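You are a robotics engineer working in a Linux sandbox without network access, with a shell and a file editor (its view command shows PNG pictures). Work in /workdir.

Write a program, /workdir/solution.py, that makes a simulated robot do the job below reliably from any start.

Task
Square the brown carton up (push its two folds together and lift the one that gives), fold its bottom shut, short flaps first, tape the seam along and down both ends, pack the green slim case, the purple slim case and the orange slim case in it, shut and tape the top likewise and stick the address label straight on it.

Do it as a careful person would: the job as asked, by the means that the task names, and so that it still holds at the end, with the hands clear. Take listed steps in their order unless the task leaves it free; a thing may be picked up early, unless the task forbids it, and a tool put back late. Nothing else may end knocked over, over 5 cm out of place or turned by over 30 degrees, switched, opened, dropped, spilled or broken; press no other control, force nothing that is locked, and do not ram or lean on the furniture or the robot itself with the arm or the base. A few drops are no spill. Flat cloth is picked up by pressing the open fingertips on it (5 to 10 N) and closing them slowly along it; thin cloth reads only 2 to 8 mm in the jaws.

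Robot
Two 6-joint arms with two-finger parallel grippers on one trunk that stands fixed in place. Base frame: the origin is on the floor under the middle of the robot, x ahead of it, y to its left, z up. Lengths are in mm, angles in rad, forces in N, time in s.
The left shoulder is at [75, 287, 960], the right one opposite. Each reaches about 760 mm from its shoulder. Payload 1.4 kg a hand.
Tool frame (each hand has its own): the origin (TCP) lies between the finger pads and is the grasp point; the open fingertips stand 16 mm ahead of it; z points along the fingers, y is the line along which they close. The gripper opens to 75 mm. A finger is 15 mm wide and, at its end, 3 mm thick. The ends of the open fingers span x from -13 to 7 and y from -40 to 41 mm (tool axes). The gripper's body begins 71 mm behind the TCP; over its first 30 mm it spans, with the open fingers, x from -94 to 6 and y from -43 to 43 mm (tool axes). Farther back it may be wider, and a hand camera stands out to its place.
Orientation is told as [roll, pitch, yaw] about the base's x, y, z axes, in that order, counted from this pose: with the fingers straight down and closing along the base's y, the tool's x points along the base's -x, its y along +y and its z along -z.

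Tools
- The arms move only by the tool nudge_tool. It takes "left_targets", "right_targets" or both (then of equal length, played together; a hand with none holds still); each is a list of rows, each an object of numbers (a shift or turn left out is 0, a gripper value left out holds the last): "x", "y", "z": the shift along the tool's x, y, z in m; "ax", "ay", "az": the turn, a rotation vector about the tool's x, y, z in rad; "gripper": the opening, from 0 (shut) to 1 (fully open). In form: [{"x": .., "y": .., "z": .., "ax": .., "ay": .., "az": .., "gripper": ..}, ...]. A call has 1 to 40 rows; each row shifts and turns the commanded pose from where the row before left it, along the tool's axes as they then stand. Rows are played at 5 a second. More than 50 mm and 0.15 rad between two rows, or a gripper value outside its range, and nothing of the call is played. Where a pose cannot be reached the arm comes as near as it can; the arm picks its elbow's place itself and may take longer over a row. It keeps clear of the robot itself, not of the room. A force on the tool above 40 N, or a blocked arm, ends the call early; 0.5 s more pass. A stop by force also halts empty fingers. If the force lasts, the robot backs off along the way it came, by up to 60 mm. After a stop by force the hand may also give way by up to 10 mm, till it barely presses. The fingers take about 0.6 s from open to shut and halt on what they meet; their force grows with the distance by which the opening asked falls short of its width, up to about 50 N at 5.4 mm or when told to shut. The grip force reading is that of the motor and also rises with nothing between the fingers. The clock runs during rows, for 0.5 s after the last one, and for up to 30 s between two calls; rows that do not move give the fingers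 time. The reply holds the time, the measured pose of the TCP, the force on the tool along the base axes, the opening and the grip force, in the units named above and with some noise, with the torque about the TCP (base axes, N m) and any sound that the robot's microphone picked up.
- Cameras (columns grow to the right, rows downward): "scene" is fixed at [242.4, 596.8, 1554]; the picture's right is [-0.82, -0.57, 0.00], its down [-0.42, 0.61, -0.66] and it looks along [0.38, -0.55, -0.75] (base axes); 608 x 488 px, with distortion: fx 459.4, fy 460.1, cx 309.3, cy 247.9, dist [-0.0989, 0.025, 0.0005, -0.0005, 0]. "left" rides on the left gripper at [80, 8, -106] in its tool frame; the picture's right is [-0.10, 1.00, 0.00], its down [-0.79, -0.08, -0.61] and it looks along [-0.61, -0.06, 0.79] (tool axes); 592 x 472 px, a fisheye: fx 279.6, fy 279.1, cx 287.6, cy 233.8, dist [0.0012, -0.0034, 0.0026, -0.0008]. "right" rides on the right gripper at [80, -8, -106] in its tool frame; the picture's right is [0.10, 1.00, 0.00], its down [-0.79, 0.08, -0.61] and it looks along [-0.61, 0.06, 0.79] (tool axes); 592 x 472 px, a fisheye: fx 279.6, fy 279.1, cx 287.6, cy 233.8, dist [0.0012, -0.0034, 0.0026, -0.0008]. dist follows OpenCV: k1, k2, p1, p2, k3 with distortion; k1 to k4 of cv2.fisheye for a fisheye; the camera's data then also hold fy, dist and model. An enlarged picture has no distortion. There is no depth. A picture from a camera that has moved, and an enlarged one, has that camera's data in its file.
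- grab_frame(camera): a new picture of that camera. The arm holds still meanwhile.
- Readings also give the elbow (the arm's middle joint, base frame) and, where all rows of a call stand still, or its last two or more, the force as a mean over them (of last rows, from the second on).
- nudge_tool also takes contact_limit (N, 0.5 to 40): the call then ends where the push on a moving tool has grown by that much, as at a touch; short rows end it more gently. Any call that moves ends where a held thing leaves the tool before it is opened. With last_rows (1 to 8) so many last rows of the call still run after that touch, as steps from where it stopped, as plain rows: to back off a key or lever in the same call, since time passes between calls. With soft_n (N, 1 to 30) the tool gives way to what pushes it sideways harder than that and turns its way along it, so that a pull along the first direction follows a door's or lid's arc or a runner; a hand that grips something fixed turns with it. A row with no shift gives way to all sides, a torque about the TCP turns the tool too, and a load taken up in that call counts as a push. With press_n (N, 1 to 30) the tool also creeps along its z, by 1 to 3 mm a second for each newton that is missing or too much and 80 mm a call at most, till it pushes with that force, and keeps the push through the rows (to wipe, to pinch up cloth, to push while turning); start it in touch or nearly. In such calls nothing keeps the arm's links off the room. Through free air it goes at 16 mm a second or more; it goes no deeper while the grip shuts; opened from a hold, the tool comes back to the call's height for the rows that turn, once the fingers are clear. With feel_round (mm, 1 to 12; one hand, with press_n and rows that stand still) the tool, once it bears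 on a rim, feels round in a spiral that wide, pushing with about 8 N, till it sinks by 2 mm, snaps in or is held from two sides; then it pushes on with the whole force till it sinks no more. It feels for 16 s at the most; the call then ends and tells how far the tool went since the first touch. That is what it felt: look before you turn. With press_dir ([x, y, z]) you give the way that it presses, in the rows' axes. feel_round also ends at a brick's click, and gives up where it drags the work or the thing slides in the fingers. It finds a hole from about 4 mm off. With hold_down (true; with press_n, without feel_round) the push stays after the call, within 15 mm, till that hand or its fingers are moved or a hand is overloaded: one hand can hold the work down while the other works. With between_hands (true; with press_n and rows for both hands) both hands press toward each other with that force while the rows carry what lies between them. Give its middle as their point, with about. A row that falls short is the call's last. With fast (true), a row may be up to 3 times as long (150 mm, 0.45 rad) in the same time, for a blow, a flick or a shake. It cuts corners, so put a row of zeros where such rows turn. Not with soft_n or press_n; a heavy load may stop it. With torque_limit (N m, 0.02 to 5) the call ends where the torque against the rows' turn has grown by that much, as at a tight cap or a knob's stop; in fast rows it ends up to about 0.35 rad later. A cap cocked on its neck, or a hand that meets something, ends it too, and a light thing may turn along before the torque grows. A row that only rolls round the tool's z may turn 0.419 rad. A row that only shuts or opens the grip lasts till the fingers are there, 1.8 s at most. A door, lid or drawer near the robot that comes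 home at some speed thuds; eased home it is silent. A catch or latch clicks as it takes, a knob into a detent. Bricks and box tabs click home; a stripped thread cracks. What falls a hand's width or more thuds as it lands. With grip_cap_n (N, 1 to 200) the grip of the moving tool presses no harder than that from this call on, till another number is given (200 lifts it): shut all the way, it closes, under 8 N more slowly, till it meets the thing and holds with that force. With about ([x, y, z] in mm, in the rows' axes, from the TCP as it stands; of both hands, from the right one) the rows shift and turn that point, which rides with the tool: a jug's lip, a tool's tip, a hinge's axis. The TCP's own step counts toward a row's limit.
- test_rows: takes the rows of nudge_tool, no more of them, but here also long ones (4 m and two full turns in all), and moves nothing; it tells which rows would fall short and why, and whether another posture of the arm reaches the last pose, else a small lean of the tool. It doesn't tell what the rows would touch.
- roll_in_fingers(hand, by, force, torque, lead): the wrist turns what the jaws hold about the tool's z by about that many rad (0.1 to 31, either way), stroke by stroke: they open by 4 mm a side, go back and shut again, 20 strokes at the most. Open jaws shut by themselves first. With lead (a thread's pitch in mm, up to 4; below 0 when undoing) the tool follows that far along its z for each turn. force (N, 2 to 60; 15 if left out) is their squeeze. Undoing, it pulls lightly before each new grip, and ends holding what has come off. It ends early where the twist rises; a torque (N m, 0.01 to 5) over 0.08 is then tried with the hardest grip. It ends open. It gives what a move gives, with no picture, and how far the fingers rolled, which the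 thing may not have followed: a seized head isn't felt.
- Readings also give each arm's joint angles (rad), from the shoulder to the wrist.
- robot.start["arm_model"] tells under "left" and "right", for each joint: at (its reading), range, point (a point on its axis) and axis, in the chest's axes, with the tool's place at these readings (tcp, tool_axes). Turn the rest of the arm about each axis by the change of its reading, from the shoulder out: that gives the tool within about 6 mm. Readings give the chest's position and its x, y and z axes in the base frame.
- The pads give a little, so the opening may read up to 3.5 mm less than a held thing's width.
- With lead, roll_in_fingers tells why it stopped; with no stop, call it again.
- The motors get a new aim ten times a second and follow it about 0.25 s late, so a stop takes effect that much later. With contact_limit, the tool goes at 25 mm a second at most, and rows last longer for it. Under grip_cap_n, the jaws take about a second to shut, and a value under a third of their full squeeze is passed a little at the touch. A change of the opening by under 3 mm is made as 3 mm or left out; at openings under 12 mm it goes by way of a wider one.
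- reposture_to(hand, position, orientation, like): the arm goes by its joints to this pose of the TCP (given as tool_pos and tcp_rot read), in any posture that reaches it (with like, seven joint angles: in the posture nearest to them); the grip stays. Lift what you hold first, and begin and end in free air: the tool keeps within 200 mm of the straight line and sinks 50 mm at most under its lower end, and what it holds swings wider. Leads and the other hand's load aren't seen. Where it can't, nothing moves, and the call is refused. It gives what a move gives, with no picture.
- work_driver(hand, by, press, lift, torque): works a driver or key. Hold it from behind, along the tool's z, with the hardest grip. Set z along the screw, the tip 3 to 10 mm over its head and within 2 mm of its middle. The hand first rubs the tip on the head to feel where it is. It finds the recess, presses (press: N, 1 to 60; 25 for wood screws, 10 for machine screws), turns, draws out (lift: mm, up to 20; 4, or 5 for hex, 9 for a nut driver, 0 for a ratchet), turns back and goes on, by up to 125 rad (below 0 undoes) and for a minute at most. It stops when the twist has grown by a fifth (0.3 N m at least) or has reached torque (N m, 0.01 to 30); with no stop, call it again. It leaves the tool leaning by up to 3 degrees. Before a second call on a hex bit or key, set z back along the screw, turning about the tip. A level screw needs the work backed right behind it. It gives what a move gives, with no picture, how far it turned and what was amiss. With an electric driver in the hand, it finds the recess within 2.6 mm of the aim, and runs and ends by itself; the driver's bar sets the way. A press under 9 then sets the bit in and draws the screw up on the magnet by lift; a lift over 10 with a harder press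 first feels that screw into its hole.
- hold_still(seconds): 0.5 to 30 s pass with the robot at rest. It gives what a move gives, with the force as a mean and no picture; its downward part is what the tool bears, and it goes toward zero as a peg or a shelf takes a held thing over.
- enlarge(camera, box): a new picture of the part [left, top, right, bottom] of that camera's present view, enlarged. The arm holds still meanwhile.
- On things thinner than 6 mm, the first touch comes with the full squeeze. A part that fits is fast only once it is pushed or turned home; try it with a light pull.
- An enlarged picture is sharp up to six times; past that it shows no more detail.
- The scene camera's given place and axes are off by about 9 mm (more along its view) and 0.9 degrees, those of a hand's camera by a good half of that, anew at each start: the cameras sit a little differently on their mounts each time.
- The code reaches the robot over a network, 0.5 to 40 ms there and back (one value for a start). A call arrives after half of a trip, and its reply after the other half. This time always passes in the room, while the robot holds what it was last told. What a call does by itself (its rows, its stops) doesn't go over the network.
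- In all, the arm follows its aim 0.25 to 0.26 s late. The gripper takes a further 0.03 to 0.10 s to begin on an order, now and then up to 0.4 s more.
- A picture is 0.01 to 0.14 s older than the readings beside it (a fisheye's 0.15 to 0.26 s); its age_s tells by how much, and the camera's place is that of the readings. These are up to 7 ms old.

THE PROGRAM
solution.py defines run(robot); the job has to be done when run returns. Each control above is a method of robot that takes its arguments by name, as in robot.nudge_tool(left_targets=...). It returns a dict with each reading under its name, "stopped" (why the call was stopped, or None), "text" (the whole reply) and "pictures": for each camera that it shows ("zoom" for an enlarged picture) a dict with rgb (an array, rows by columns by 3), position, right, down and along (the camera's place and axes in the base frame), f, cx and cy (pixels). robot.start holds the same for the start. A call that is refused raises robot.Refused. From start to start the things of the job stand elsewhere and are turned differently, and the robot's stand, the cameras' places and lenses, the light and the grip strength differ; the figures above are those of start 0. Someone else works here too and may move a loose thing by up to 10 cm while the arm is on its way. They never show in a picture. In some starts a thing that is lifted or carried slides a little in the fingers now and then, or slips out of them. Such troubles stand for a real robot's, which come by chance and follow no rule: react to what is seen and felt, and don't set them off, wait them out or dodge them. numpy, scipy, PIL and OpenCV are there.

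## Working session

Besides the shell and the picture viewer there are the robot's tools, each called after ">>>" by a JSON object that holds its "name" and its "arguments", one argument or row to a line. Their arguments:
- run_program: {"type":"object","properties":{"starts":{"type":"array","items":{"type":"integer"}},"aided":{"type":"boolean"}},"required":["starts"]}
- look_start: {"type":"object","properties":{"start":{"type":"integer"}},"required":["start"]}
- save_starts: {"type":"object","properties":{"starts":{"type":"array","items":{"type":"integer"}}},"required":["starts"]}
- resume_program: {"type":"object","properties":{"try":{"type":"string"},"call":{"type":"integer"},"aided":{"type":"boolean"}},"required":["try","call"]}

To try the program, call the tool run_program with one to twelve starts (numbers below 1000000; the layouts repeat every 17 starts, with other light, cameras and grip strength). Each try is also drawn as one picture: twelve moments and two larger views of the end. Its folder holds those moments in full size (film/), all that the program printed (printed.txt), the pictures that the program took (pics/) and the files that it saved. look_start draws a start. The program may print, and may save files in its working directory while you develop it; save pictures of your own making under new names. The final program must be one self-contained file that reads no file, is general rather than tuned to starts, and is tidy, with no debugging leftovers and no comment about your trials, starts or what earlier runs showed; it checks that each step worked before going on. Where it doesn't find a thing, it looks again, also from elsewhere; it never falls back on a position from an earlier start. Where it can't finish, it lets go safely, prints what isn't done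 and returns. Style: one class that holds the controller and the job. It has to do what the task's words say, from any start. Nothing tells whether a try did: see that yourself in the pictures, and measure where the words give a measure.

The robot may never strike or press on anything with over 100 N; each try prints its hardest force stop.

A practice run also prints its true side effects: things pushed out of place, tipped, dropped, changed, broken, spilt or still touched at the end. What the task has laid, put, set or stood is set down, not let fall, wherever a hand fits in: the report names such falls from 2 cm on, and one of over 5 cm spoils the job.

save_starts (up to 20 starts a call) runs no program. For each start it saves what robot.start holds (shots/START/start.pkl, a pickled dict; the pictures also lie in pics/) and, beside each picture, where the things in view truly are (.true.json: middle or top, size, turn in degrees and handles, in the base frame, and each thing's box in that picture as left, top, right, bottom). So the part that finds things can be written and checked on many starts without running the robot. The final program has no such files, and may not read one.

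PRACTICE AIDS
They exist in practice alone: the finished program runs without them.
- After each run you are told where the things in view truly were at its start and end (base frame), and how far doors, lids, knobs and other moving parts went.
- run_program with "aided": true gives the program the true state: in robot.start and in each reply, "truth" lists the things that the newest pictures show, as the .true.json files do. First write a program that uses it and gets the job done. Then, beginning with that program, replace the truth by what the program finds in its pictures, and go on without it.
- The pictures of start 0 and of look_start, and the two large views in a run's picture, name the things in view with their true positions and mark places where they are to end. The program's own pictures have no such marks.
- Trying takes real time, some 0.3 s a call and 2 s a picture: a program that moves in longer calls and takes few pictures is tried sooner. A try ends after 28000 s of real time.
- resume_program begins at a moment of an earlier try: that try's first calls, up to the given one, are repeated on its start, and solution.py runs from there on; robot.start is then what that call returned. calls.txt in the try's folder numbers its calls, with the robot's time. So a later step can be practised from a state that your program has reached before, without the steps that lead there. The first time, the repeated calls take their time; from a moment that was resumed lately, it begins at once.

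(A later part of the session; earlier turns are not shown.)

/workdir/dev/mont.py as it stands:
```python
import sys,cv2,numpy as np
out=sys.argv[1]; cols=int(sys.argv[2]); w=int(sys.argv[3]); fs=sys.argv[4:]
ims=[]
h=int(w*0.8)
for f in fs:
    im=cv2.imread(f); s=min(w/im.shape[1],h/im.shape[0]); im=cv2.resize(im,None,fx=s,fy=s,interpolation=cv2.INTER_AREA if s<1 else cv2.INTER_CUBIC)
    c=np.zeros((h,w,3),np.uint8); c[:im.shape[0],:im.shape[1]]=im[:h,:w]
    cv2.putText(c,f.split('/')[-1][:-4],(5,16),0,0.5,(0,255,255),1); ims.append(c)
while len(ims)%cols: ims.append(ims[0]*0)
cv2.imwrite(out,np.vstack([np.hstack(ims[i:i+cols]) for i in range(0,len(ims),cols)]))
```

>>> {"name": "resume_program", "arguments": {
  "try": "079_start4",
  "call": 264,
  "aided": true
}}

```text
start 4: the program ran to its end; ended at 571 s after 92 calls; force stops 0; side effects: none; picture: runs/082_start4/film.png
truly, at the start (base frame, mm): brown carton middle [435.0, 235.0, 742.0], turned -90.0 degrees; green slim case middle [317.0, -175.0, 759.0], turned -90.0 degrees; brown carton inside top [390.0, 235.0, 828.0], turned -90.0 degrees; purple slim case middle [401.0, -175.0, 759.0], turned -90.0 degrees; orange slim case middle [485.0, -175.0, 759.0], turned -90.0 degrees; address label middle [605.0, -180.0, 815.0], turned -90.0 degrees; brown carton right bottom flap middle [345.0, 40.0, 745.0], turned to -0.0 degrees (shut 90.0, open 0.0); brown carton back bottom flap middle [341.0, 65.0, 752.0], turned to 0.0 degrees (shut 90.0, open 0.0); brown carton back wall middle [435.0, 65.0, 752.0], turned to 178.0 degrees (shut 90.0, open 0.0); brown carton front bottom flap middle [341.0, 235.0, 742.0], turned to 0.0 degrees (shut 90.0, open 0.0); brown carton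 left bottom flap middle [345.0, 260.0, 749.0], turned to 0.0 degrees (shut 90.0, open 0.0); brown carton back top flap middle [529.0, 65.0, 752.0], turned to 0.0 degrees (shut 90.0, open 0.0); brown carton left wall middle [435.0, 260.0, 749.0], turned to 2.0 degrees (shut 90.0, open 0.0); label feeder middle [631.0, -180.0, 777.0], turned -90.0 degrees; brown carton front top flap middle [529.0, 235.0, 742.0], turned to 0.0 degrees (shut 90.0, open 0.0); brown carton left top flap middle [525.0, 260.0, 749.0], turned to 0.0 degrees (shut 90.0, open 0.0)
truly, at the end (base frame, mm): brown carton middle [355.0, 119.0, 876.0], turned -152.0 degrees; green slim case middle [317.0, -175.0, 759.0], turned -90.0 degrees; brown carton inside top [396.0, 43.0, 921.0], turned -152.0 degrees; purple slim case middle [401.0, -175.0, 759.0], turned -90.0 degrees; orange slim case middle [485.0, -175.0, 759.0], turned -90.0 degrees; address label middle [605.0, -180.0, 815.0], turned -90.0 degrees; red tape gun middle [364.0, 421.0, 769.0], turned 100.0 degrees; brown carton right wall middle [297.0, -10.0, 876.0], turned to 89.8 degrees (shut 90.0, open 0.0); brown carton right bottom flap middle [335.0, 10.0, 923.0], turned to 90.0 degrees (shut 90.0, open 0.0); brown carton back bottom flap middle [416.0, 4.0, 927.0], turned to 90.2 degrees (shut 90.0, open 0.0); brown carton back wall middle [437.0, -34.0, 876.0], turned to 90.2 degrees (shut 90.0, open 0.0); brown carton front bottom flap middle [376.0, 81.0, 927.0], turned to 90.2 degrees (shut 90.0, open 0.0); brown carton right top flap middle [298.0, -9.0, 787.0], turned to 1.2 degrees (shut 90.0, open 0.0); brown carton front top flap middle [356.0, 119.0, 783.0], turned to 1.3 degrees (shut 90.0, open 0.0); brown carton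 back top flap middle [436.0, -33.0, 783.0], turned to 1.1 degrees (shut 90.0, open 0.0); brown carton left bottom flap middle [457.0, 75.0, 923.0], turned to 90.0 degrees (shut 90.0, open 0.0)
truly, parts that move: brown carton right bottom flap turns from 90 (shut) to 0 (open) degrees: -0 at the start, -0 to 90 on the way, 90 at the end; brown carton back bottom flap turns from 90 (shut) to 0 (open) degrees: 0 at the start, 0 to 90.3 on the way, 90.2 at the end; brown carton back wall turns from 90 (shut) to 0 (open) degrees: 178 at the start, 90.2 to 178 on the way, 90.2 at the end; brown carton front bottom flap turns from 90 (shut) to 0 (open) degrees: 0 at the start, 0 to 90.3 on the way, 90.2 at the end; brown carton left bottom flap turns from 90 (shut) to 0 (open) degrees: 0 at the start, 0 to 90 on the way, 90 at the end; brown carton back top flap turns from 90 (shut) to 0 (open) degrees: 0 at the start, 0 to 1.1 on the way, 1.1 at the end; brown carton left wall turns from 90 (shut) to 0 (open) degrees: 2 at the start, 2 to 89.8 on the way, 89.8 at the end; brown carton front top flap turns from 90 (shut) to 0 (open) degrees: 0 at the start, 0 to 5.2 on the way, 1.3 at the end
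```

```bash
cd /workdir && dev/L; grep "  roll \|heard" runs/082_start4/trace.txt | grep -v "#" | cut -c9- ;  grep heard runs/082_start4/trace.txt | tr -d '\n '; python3 dev/mont.py dev/a.png 3 430 runs/082_start4/u?.png
```

```text
--- 082_start4
resumed ('079_start4', 264) 1.00
CK 276 fetch_gun TRUE [415,33,876,23] B l90 r90 f90 b84 sq90 T l0 r1 f0 b1 t443
CK 288 tape_near_end TRUE [415,33,876,23] B l90 r90 f90 b84 sq90 T l0 r1 f1 b1 t461
CK 314 tape_seam TRUE [412,40,876,23] B l90 r90 f90 b90 sq90 T l0 r1 f5 b1 t501
CK 332 tape_far_end TRUE [395,42,876,28] B l90 r90 f90 b90 sq90 T l0 r1 f1 b1 t521
CK 336 leave_far_end TRUE [396,42,876,28] B l90 r90 f90 b90 sq90 T l0 r1 f1 b1 t533
CK 342 lay_gun_down TRUE [396,42,876,28] B l90 r90 f90 b90 sq90 T l0 r1 f1 b1 t549
CK 356 chk TRUE [396,42,876,28] B l90 r90 f90 b90 sq90 T l0 r1 f1 b1 t571
 [-131,0,-49] [8,-2,-2] [11,37,1] ['rip']
 [-129,5,-43] [6,-1,0] [11,37,1] ['rip']
 [-128,5,-22] [7,-1,0] [11,37,1] ['rip']
 [-120,2,-12] [1,-3,-1] [11,36,1] []
 [-87,-1,17] [0,-1,-3] [10,37,2] []
 [-89,6,13] [0,-3,-10] [10,37,2] ['rip']
 [-75,-1,12] [0,-1,-8] [10,37,1] ['rip']
 [-60,-4,13] [0,1,-8] [10,37,1] ['rip']
 [-39,-1,13] [0,2,-9] [26,-93,45] ['rip']
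 [-13,0,13] [0,2,-9] [26,-94,45] ['rip']
 [10,1,11] [0,1,-9] [26,-94,45] ['rip']
 [33,0,11] [0,1,-9] [26,-94,45] ['rip']
 [47,2,10] [0,1,-9] [26,-94,45] ['rip']
 [58,2,9] [1,0,-9] [26,-94,45] ['rip']
 [72,0,10] [1,1,-9] [26,-94,45] []
 [90,1,10] [1,0,-9] [26,-94,45] ['rip']
 [92,1,10] [1,0,-9] [-114,-15,-7] ['rip']
 [97,0,10] [2,0,-9] [-114,-15,-7] []
 [106,0,11] [2,0,-9] [-114,-15,-7] []
 [140,4,-40] [0,-1,-1] [-115,-15,-8] []
 [122,1,-24] [-7,0,3] [-126,-18,-7] []
 [121,0,-17] [-7,0,4] [-126,-18,-7] []
 [120,-1,-20] [-7,0,3] [-127,-18,-7] []
 [119,-1,-26] [-7,0,1] [-127,-18,-7] []
 [118,-2,-31] [-8,0,-1] [-127,-18,-7] []
 [117,1,-50] [-7,0,-2] [-127,-18,-7] []
 [117,1,-60] [-7,-1,-2] [-127,-18,-7] []
 [116,3,-79] [-5,-1,2] [-127,-18,-7] []
 [118,0,-67] [-5,-1,3] [-126,-17,-7] ['snap']
 [122,-1,-57] [-5,-1,2] [-126,-17,-7] []
#285>>heard:rip#286>>heard:rip#287>>heard:rip#296>>heard:rip#297>>heard:rip#298>>heard:rip#300>>heard:rip#301>>heard:rip#302>>heard:rip#303>>heard:rip#304>>heard:rip#305>>heard:rip#307>>heard:rip#315>>heard:rip#331>>heard:snap
```

View /workdir/dev/a.png

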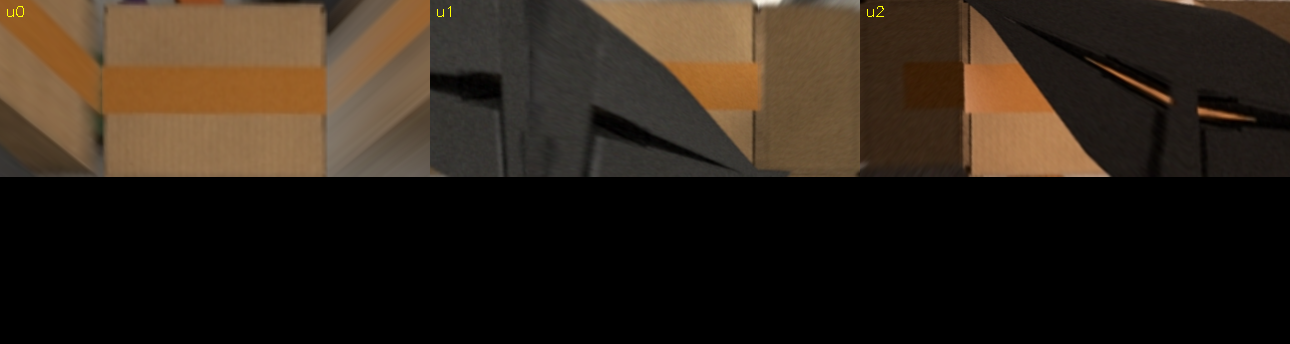

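```bash
cd /workdir; wc -l src/*.py dev/*.py; cat solution.py
```

```text
   140 src/0_geometry.py
   140 src/1_vision.py
   203 src/2_shapes.py
   288 src/4_motion.py
    53 src/5_find.py
   188 src/6_open.py
    97 src/7_close.py
   137 src/8_tape.py
    63 dev/ba.py
   179 dev/base.py
     2 dev/build.py
    44 dev/cal2.py
    28 dev/clear.py
    14 dev/dd.py
     3 dev/dry.py
    24 dev/fake.py
    33 dev/fitcal.py
    13 dev/fitk.py
    41 dev/gap.py
   117 dev/h.py
   141 dev/job.py
    70 dev/kin.py
    14 dev/kin0.py
    25 dev/lay.py
   103 dev/mo.py
    10 dev/mont.py
    14 dev/pv.py
    18 dev/rect.py
    17 dev/s1.py
    15 dev/s2.py
    27 dev/s3.py
    38 dev/s4.py
    30 dev/s4a.py
    30 dev/s5.py
    18 dev/tab.py
  2377 total
import sys; sys.path.insert(0,'/workdir/dev')
from h import *
def run(robot): auto(robot,[0]*8+['fetch_gun','tape_near_end','tape_seam','tape_far_end','leave_far_end','lay_gun_down',chk])
```

```bash
cd /workdir; cat src/8_tape.py src/2_shapes.py
```

```text
    # ---- Taping ----

    @staticmethod
    def on_handle(place, along, height=0., grip=None, head_first=True):
        """The left hand on the lying gun's handle, with its camera or its back toward the gun's head."""
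        origin, ahead, _ = axes_of(place)
        return Aim(origin + along * ahead + UP * (25 + height), leaned(ahead if head_first else -ahead), ZERO, grip=grip)

    def take_gun(self, along, head_first):
        """Grips the lying gun's handle and tells where the gun lay."""

        def find():
            return np.r_[self.find('tape gun', free=('left',))[:2], self.table, self.places['tape gun'][3]]

        place = self.come_to(find, lambda found: {'left': self.on_handle(found, along, 110, 60, head_first)})
        self.go('left', self.on_handle(place, along, 35, 60, head_first))
        self.settle('left', within=2)
        self.go('left', self.on_handle(place, along, 0, 60, head_first), step=12)
        self.settle('left', within=2)
        self.grip(['left'], 0)
        self.require(17 < self.opening('left') < 27, 'the hand missed the handle of the tape gun')
        return place

    def slide_gun(self, goal):
        """Slides the gun on the table to another place and heading."""
        for _ in range(3):
            place = self.find('tape gun')
            if length(place[:2] - goal[:2]) < 25 and abs(place[3] - goal[3]) < 10:
                return
            place = self.take_gun(20, False)
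            goal = np.r_[goal[:2], self.table, goal[3]]
            self.go('left', *(self.on_handle(place + share * (goal - place), 20, 2, head_first=False) for share in (.33, .67, 1)),
                    step=12, swing=4)
            self.settle('left', within=4)
            self.let_gun_go(goal)
        raise RuntimeError('the tape gun could not be slid into place')

    def let_gun_go(self, place):
        self.places['tape gun'], self.load['left'] = place, (0., ZERO)
        self.aim_here('left')
        self.grip(['left'], 60)
        self.go('left', shifted(self.aim['left'], 110 * UP))
        self.park('left')

    def gun_rest(self):
        """Where the gun lies between uses, turned so that the left hand can take it head first."""
        return vec(self.work[0] + 10, 335, self.table, 100)

    def turn_gun(self):
        self.slide_gun(self.gun_rest())

    def fetch_gun(self):
        place = self.take_gun(46, True)
        self.load['left'] = GUN_WEIGHT
        self.go('left', self.on_handle(place, 46, 130), step=15)

    def lay_gun_down(self):
        place = self.gun_rest()
        self.go('left', self.on_handle(place, 46, 150), by_joints=True)
        self.go('left', self.on_handle(place, 46, 25), step=15)
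        self.load['left'] = 0., ZERO
        self.go('left', self.on_handle(place, 46, 0), step=6)
        self.let_gun_go(place)

    def roller(self, along, high, lean=0., force=ZERO, aside=0.):
        """The gun's roller at this place over the seam, its handle leaning ahead by `lean`."""
        middle, u, v = self.box()
        x = -UP * cos(lean) - u * sin(lean)
        return Aim(middle + along * u + aside * v + UP * (52.5 + high), np.column_stack([x, cross(-v, x), -v]), self.roller_at, force)

    def roll(self, aim, normal, force):
        """Rolls on to the aim, pressing on the face with this outward normal, while the right hand holds against it."""
        here, drag = self.point('left'), self.push('left')
        self.require(abs((here - aim.p) @ normal) < 22, 'the roller lost the carton')
        drag = .9 * (drag - normal * (drag @ normal))
        self.aim['left'] = shifted(self.aim['left'], normal * ((here - self.aim['left'].p) @ normal))
        self.move(shifted(aim, normal * ((here - aim.p) @ normal), force=drag * min(1, 4 / length(drag)) - force * normal),
                  self.braced(.8 * force * normal), step=8, swing=3.5)

    def braced(self, against=ZERO):
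        return shifted(self.aim['right'], force=self.aim['right'].force * UP + against * (1, 1, 0))

    def on_carton(self, hand):
        """The hand's point along the seam, across it and over the top."""
        middle, u, v = self.box()
        return (self.point(hand) - middle - 52.5 * UP) @ np.column_stack([u, v, UP])

    def tape_near_end(self):
        """Sets the roller on the near end and rolls it up to the edge."""
        u = self.box()[1]
        self.go('left', self.roller(-120, 70, aside=200), by_joints=True)
        self.go('left', self.roller(-155, 40, aside=70), self.roller(-155, -20), self.roller(-150, -50))
        self.settle('left', within=2.5)
        self.touch({'left': self.roller(-132, -50)}, u, 3, 34)
        for high in (-50, -35, -16):
            self.roll(self.roller(-125, high), -u, 7)
        self.roll(self.roller(-125, -14), -u, 1)

    def tape_seam(self):
        """Rolls along the seam; the right hand makes way, and then hooks over the near edge as a stop."""
        middle, u, v = self.box()
        self.move([self.roller(-125, 40), self.roller(-88, 40), self.roller(-88, 22)], self.braced(), step=10)
        self.settle('left', within=3)
        self.go('left', self.roller(-88, 6), step=6)
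        for along, force in ((-88, 4), (-88, 9), (-74, 9), (-60, 9)):
            self.roll(self.roller(along, 12), UP, force)
        self.lift_off('right', by=40 * UP - 130 * v + 15 * u)
        for along, lean in ((-40, 0), (-15, 0), (10, 0), (30, 0), (50, 10), (65, 26), (78, 42), (88, 52)):
            self.roll(self.roller(along, 12, lean), UP, 9)
        hook = Aim(middle - 113.5 * u - 10 * v + 52.5 * UP, leaned(-u, -15 * v), HEEL + 26 * SKID)
        self.go('right', shifted(hook, 60 * UP - 60 * v), shifted(hook, 25 * UP))
        self.touch({'right': shifted(hook, 10 * UP)}, -UP, 6, 34)

    def tape_far_end(self):
        """Rolls over the far edge and down that end, where leaning the gun back cuts the tape."""
        u = self.box()[1]
        for along in range(96, 130, 5):
            if self.on_carton('left')[2] > 0:
                self.roll(self.roller(along, 12, 52), UP, 9)
        self.go('left', self.roller(135, -14, 52), step=6)
        self.touch({'left': self.roller(132, -14, 52)}, -u, 3)
        for high in (-14, -14, -14, -14):
            self.roll(self.roller(125, high, 52), u, 7)
            if self.on_carton('left')[2] > -18:
                break
        for high in (-24, -34, -44, -54, -62):
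            self.roll(self.roller(125, high, 52), u, 7)
        for lean in (45, 38, 30):
            self.roll(self.roller(125, -62, lean), u, 5)

    def leave_far_end(self):
        v = self.box()[2]
        self.move([self.roller(160, -55, 40), self.roller(175, 30, 5)], self.braced())
        self.lift_off('right', by=80 * UP - 60 * v)
        self.park('right')
        self.go('left', self.roller(0, 70), self.roller(-100, 70, aside=150))


def ramp(values, zero, one):
    return np.clip((values - zero) / (one - zero), 0, 1)


def table_colour(shot):
    """The commonest colourless shade on the table in this picture."""
    where = project(shot, block(np.arange(360, 640, 8), np.arange(-380, 580, 8), (TABLE,))).round().astype(int)
    where = where[((where >= 0) & (where < shot['rgb'].shape[1::-1])).all(1)]
    where = where[~hidden(shot, 5)[where[:, 1], where[:, 0]]]
    colours = np.log(cv2.blur(shot['rgb'], (3, 3))[where[:, 1], where[:, 0]] + 3.)
    colours = colours[colours[:, 1] > np.percentile(colours[:, 1], 80) - .45]
    warmth = colours[:, 0] - colours[:, 2]
    return np.median(colours[warmth < np.percentile(warmth, 15) + .12], 0)


def likeness(shot, kind):
    """Per pixel: 1 where it has the colour of `kind`, -1 where it has not, 0 where the picture cannot tell."""
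    raw = cv2.GaussianBlur(shot['rgb'].astype(np.float32), (0, 0), .8)
    red, green, blue = np.moveaxis(np.log(raw + 3) - shot['table'], 2, 0)
    a, b = red - green, green - blue
    lit = ramp(np.maximum(red, green), -1.5, -1.1)
    if kind == 'card':
        match = (2 * ramp(b, .07, .23) * ramp(a, -.05, .05) - 1) * ramp(a, .6, .5) * lit
    elif kind == 'tape':
        match = 2 * ramp(b, .45, .65) * ramp(a, .2, .3) - 1
    elif kind == 'red':
        match = 2 * ramp(a - b, .2, .45) * ramp(a, .25, .45) * ramp(b, -.25, -.15) * lit - 1
    elif kind == 'orange':
        match = 2 * ramp(a, .3, .5) * ramp(a - .6 * b, .1, .25) * ramp(b, .15, .3) - 1
    elif kind == 'green':
        match = 2 * ramp(a, -.08, -.22) * ramp(green, -.1, -.3) - 1
    elif kind == 'purple':
        match = 2 * ramp(b, -.1, -.3) * ramp(a, 0, .08) - 1
    else:
        white = ramp(blue, .12, .32) * ramp(abs(b), .25, .15)
        match = 2 * cv2.morphologyEx(white, cv2.MORPH_CLOSE, np.ones((7, 7))) - 1
    return (match * ~hidden(shot, 3) * (raw.max(2) > 6)).astype(np.float32)


def sample(shot, image, points):
    """The image's values at a grid of points in the room; 0 outside the picture."""
    ahead = (points - shot['place']) @ shot['axes'][:, 2] > .3 * np.linalg.norm(points - shot['place'], axis=-1)
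    return cv2.remap(image, project(shot, points).astype(np.float32), None, cv2.INTER_LINEAR) * ahead.astype(np.float32)


def plane(centre, u, v, half_u, half_v, step):
    a, b = np.meshgrid(np.arange(-half_u, half_u + 1, step), np.arange(-half_v, half_v + 1, step))
    return centre + a[..., None] * u + b[..., None] * v


def sweep(shots, kind, size, centre, reach):
    """Middle and heading of the level rectangle near `centre` that best shows the colour, with none of it around."""
    maps = [likeness(shot, kind) for shot in shots]
    inner, outer = (tuple(side // 4 + rim | 1 for side in size) for rim in (0, 10))
    best = []
    for angle in range(-90, 90, 6):
        grid = plane(centre, *turn(UP, angle)[:, :2].T, reach, reach, 4)
        votes = sum(sample(shot, image, grid) for shot, image in zip(shots, maps))
        within, around = (cv2.boxFilter(np.maximum(votes, 0), -1, box, normalize=False) for box in (inner, outer))
        score = cv2.blur(votes, inner) - (around - within) / (np.prod(outer) - np.prod(inner))
        best.append((score.max(), *grid.reshape(-1, 3)[score.argmax()], angle))
    return np.array(max(best)[1:])


def window(shot, kind, centre, radius):
    """The colour's likeness as a lens without distortion would see it round `centre`, and that lens."""
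    ahead = unit(centre - shot['place'])
    right = unit(cross(shot['axes'][:, 1], ahead))
    axes = np.column_stack([right, cross(ahead, right), ahead])
    distance = max(length(centre - shot['place']), .7 * radius)
    grid = plane(shot['place'] + distance * ahead, right, axes[:, 1], radius, radius, radius / 200)[:401, :401]
    return sample(shot, likeness(shot, kind), grid), shot['place'], axes, 200 * distance / radius


def outline(view, parts):
    image, place, axes, focal = view
    mask = np.zeros(image.shape, np.uint8)
    for part in parts:
        local = (part - place) @ axes
        corners = 200 + focal * local[:, :2] / np.maximum(local[:, 2:], 20)
        cv2.fillConvexPoly(mask, cv2.convexHull((16 * corners).astype(np.int32)), 1, cv2.LINE_8, 4)
    return mask


def fit(shots, kind, shape, start, steps, radius):
    """The values near `start` for which the convex parts of shape(*values) best cover the colour in all pictures.

    Also gives the share of the shape that shows the colour, from -1 to 1, in the pictures that see it.
    """
    views = [window(shot, kind, np.vstack(shape(*start)).mean(0), radius) for shot in shots]

    def score(values):
        parts = shape(*values)
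        return sum(np.vdot(view[0], outline(view, parts)) for view in views)

    values, best = np.array(start, float), score(start)
    for scale in .5 ** np.arange(6):
        for _ in range(12):
            before = values
            for step in np.diag(steps)[np.nonzero(steps)] * scale:
                for trial in (values + step, values - step):
                    if (found := score(trial)) > best + 30 * scale:
                        values, best = trial, found
                        break
            if values is before:
                break
    masks = [outline(view, shape(*values)) for view in views]
    seen = sum(np.vdot(abs(view[0]), mask) for view, mask in zip(views, masks))
    return values, best / max(seen, .4 * max(mask.sum() for mask in masks), 1)


def lying(points, x, y, z, angle):
    """Points of a thing's own frame, for that thing at this place and heading."""
    return points @ turn(UP, angle).T + vec(x, y, z)


def axes_of(place):
    """A thing's origin, and the level directions along and across its heading."""
    return vec(*place[:3]), *turn(UP, place[3])[:, :2].T


def disc(x, y, radius, zs):
    return np.array([(x + radius * cos(t), y + radius * sin(t), z) for t in range(0, 360, 20) for z in zs])


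def carton_panels(centre, u, v, w, upper=(0, 0, 0, 0), lower=(0, 0, 0, 0)):
    """Walls and flaps of the carton, whose axis is w; the flaps' angles are those at +u, -u, +v and -v."""
    panels = []
    walls = ((u, 113, v, 88, 47), (-u, 113, v, 88, 47), (v, 88, u, 113, 50.5), (-v, 88, u, 113, 50.5))
    for (out, away, along, half, high), *angles in zip(walls, upper, lower):
        edge = centre + out * away + np.outer((-1, 1), along) * half
        hinge = centre + out * away + np.outer((-1, 1), along) * (half - 9)
        panels.append(np.vstack([edge + w * high, edge - w * high]))
        for end, angle in zip((w, -w), angles):
            panels.append(np.vstack([hinge + end * high, hinge + end * (high + 86 * cos(angle)) - out * 86 * sin(angle)]))
    return panels


def flat_shape(*place):
    return [lying(block((-135.5, 135.5), (-194, 194), (1, 10)), *place)]


def tube_shape(x, y, z, angle, lower, lean, left, right):
    """The carton lying on a short wall, open toward the robot, its long walls leaning to the left by `lean`."""
    foot, ahead, v = axes_of((x, y, z, angle))
    u = UP * cos(lean) + v * sin(lean)
    return carton_panels(foot + 113 * u, u, v, -ahead, (0, 0, left, right), (lower,) * 4)


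def standing_shape(x, y, z, angle, lower, *upper):
    """The carton with its axis upright, z being the height of its walls' middle."""
    middle, u, v = axes_of((x, y, z, angle))
    return carton_panels(middle, u, v, UP, upper, (lower,) * 4)


def case_shape(*place):
    halves = (77, 18, 11), (69, 26, 11), (69, 18, 19), (73.5, 22.5, 15.5)
    return [lying(np.vstack([block((-a, a), (-b, b), (19 - c, 19 + c)) for a, b, c in halves]), *place)]


def gun_shape(*place):
    """The tape gun's red parts, handle and hub; its origin is under the handle's middle and it heads for its roller."""
    return [lying(block((-62, 62), (-11, 11), (17, 41)), *place), lying(disc(126, 25, 37, (55, 57)), *place)]


def label_shape(*place):
    return [lying(block((-57, 57), (-38, 38), (75,)), *place)]


# Colour, shape, size and height of the patch to search for, and the radius that holds the thing.
THINGS = {'flat carton': ('card', flat_shape, (271, 386), 8, 280), 'tape gun': ('red', gun_shape, (124, 24), 35, 190),
          'address label': ('white', label_shape, (114, 76), 75, 110),
          **{colour + ' case': (colour, case_shape, (150, 50), 25, 130) for colour in ('green', 'purple', 'orange')}}
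CASES = ('green case', 'purple case', 'orange case')


def leftover(shots, parts):
    """The share of card that shows just outside these parts."""
    outside = inside = 0
    for shot in shots:
        view = window(shot, 'card', np.vstack(parts).mean(0), 290)
        mask = outline(view, parts)
        rim = cv2.dilate(mask, np.ones((41, 41))) - cv2.dilate(mask, np.ones((7, 7)))
        outside += (view[0][rim > 0] > .5).sum()
        inside += (view[0][mask > 0] > .5).sum()
    return outside / max(inside, 1)


# How the fingers' sloping edge meets each flap as it folds: the flap's angle, the offset along its hinge, the edge's
# rise, swing and roll, the flap's distance from the fingertips, and the downward force.
FOLDS = {'far': ((0, -10, 17, 15, 10, 34, 9), (12, -10, 17, 15, 10, 32, 9), (45, -10, 17, 15, 10, 26, 6),
                 (80, -10, 28, 15, 10, 22, 5), (120, -10, 47, 9, 6, 22, 5)),
         'near': ((0, -12, 17, 18, -18, 34, 9), (12, -12, 17, 18, -18, 32, 9), (45, -12, 17, 18, -18, 26, 6),
                  (80, -12, 22, 18, -18, 22, 5), (110, -12, 22, 18, -18, 22, 10)),
         'left': ((0, 0, 18, 0, 18, 32, 10), (12, 0, 18, 0, 18, 32, 10), (30, 5, 18, 0, 15, 30, 8),
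                  (50, 10, 18, 0, 12, 28, 9), (90, 20, 13, 0, 7, 24, 12)),
         'right': ((0, 60, -14, 0, 14, 22, 8), (20, 60, -14, 0, 14, 22, 9), (40, 60, -6, 0, 12, 22, 9),
                   (90, 40, 14, 0, 8, 18, 6))}
SKID, HEEL = unit((-45, 0, -49)), vec(-5, 0, 16)
# The tape gun in the left hand: its roller, and its weight with its centre.
ROLLER, GUN_WEIGHT = vec(186.5, 34.5, 0), (3.7, vec(75, -15, 0))
```

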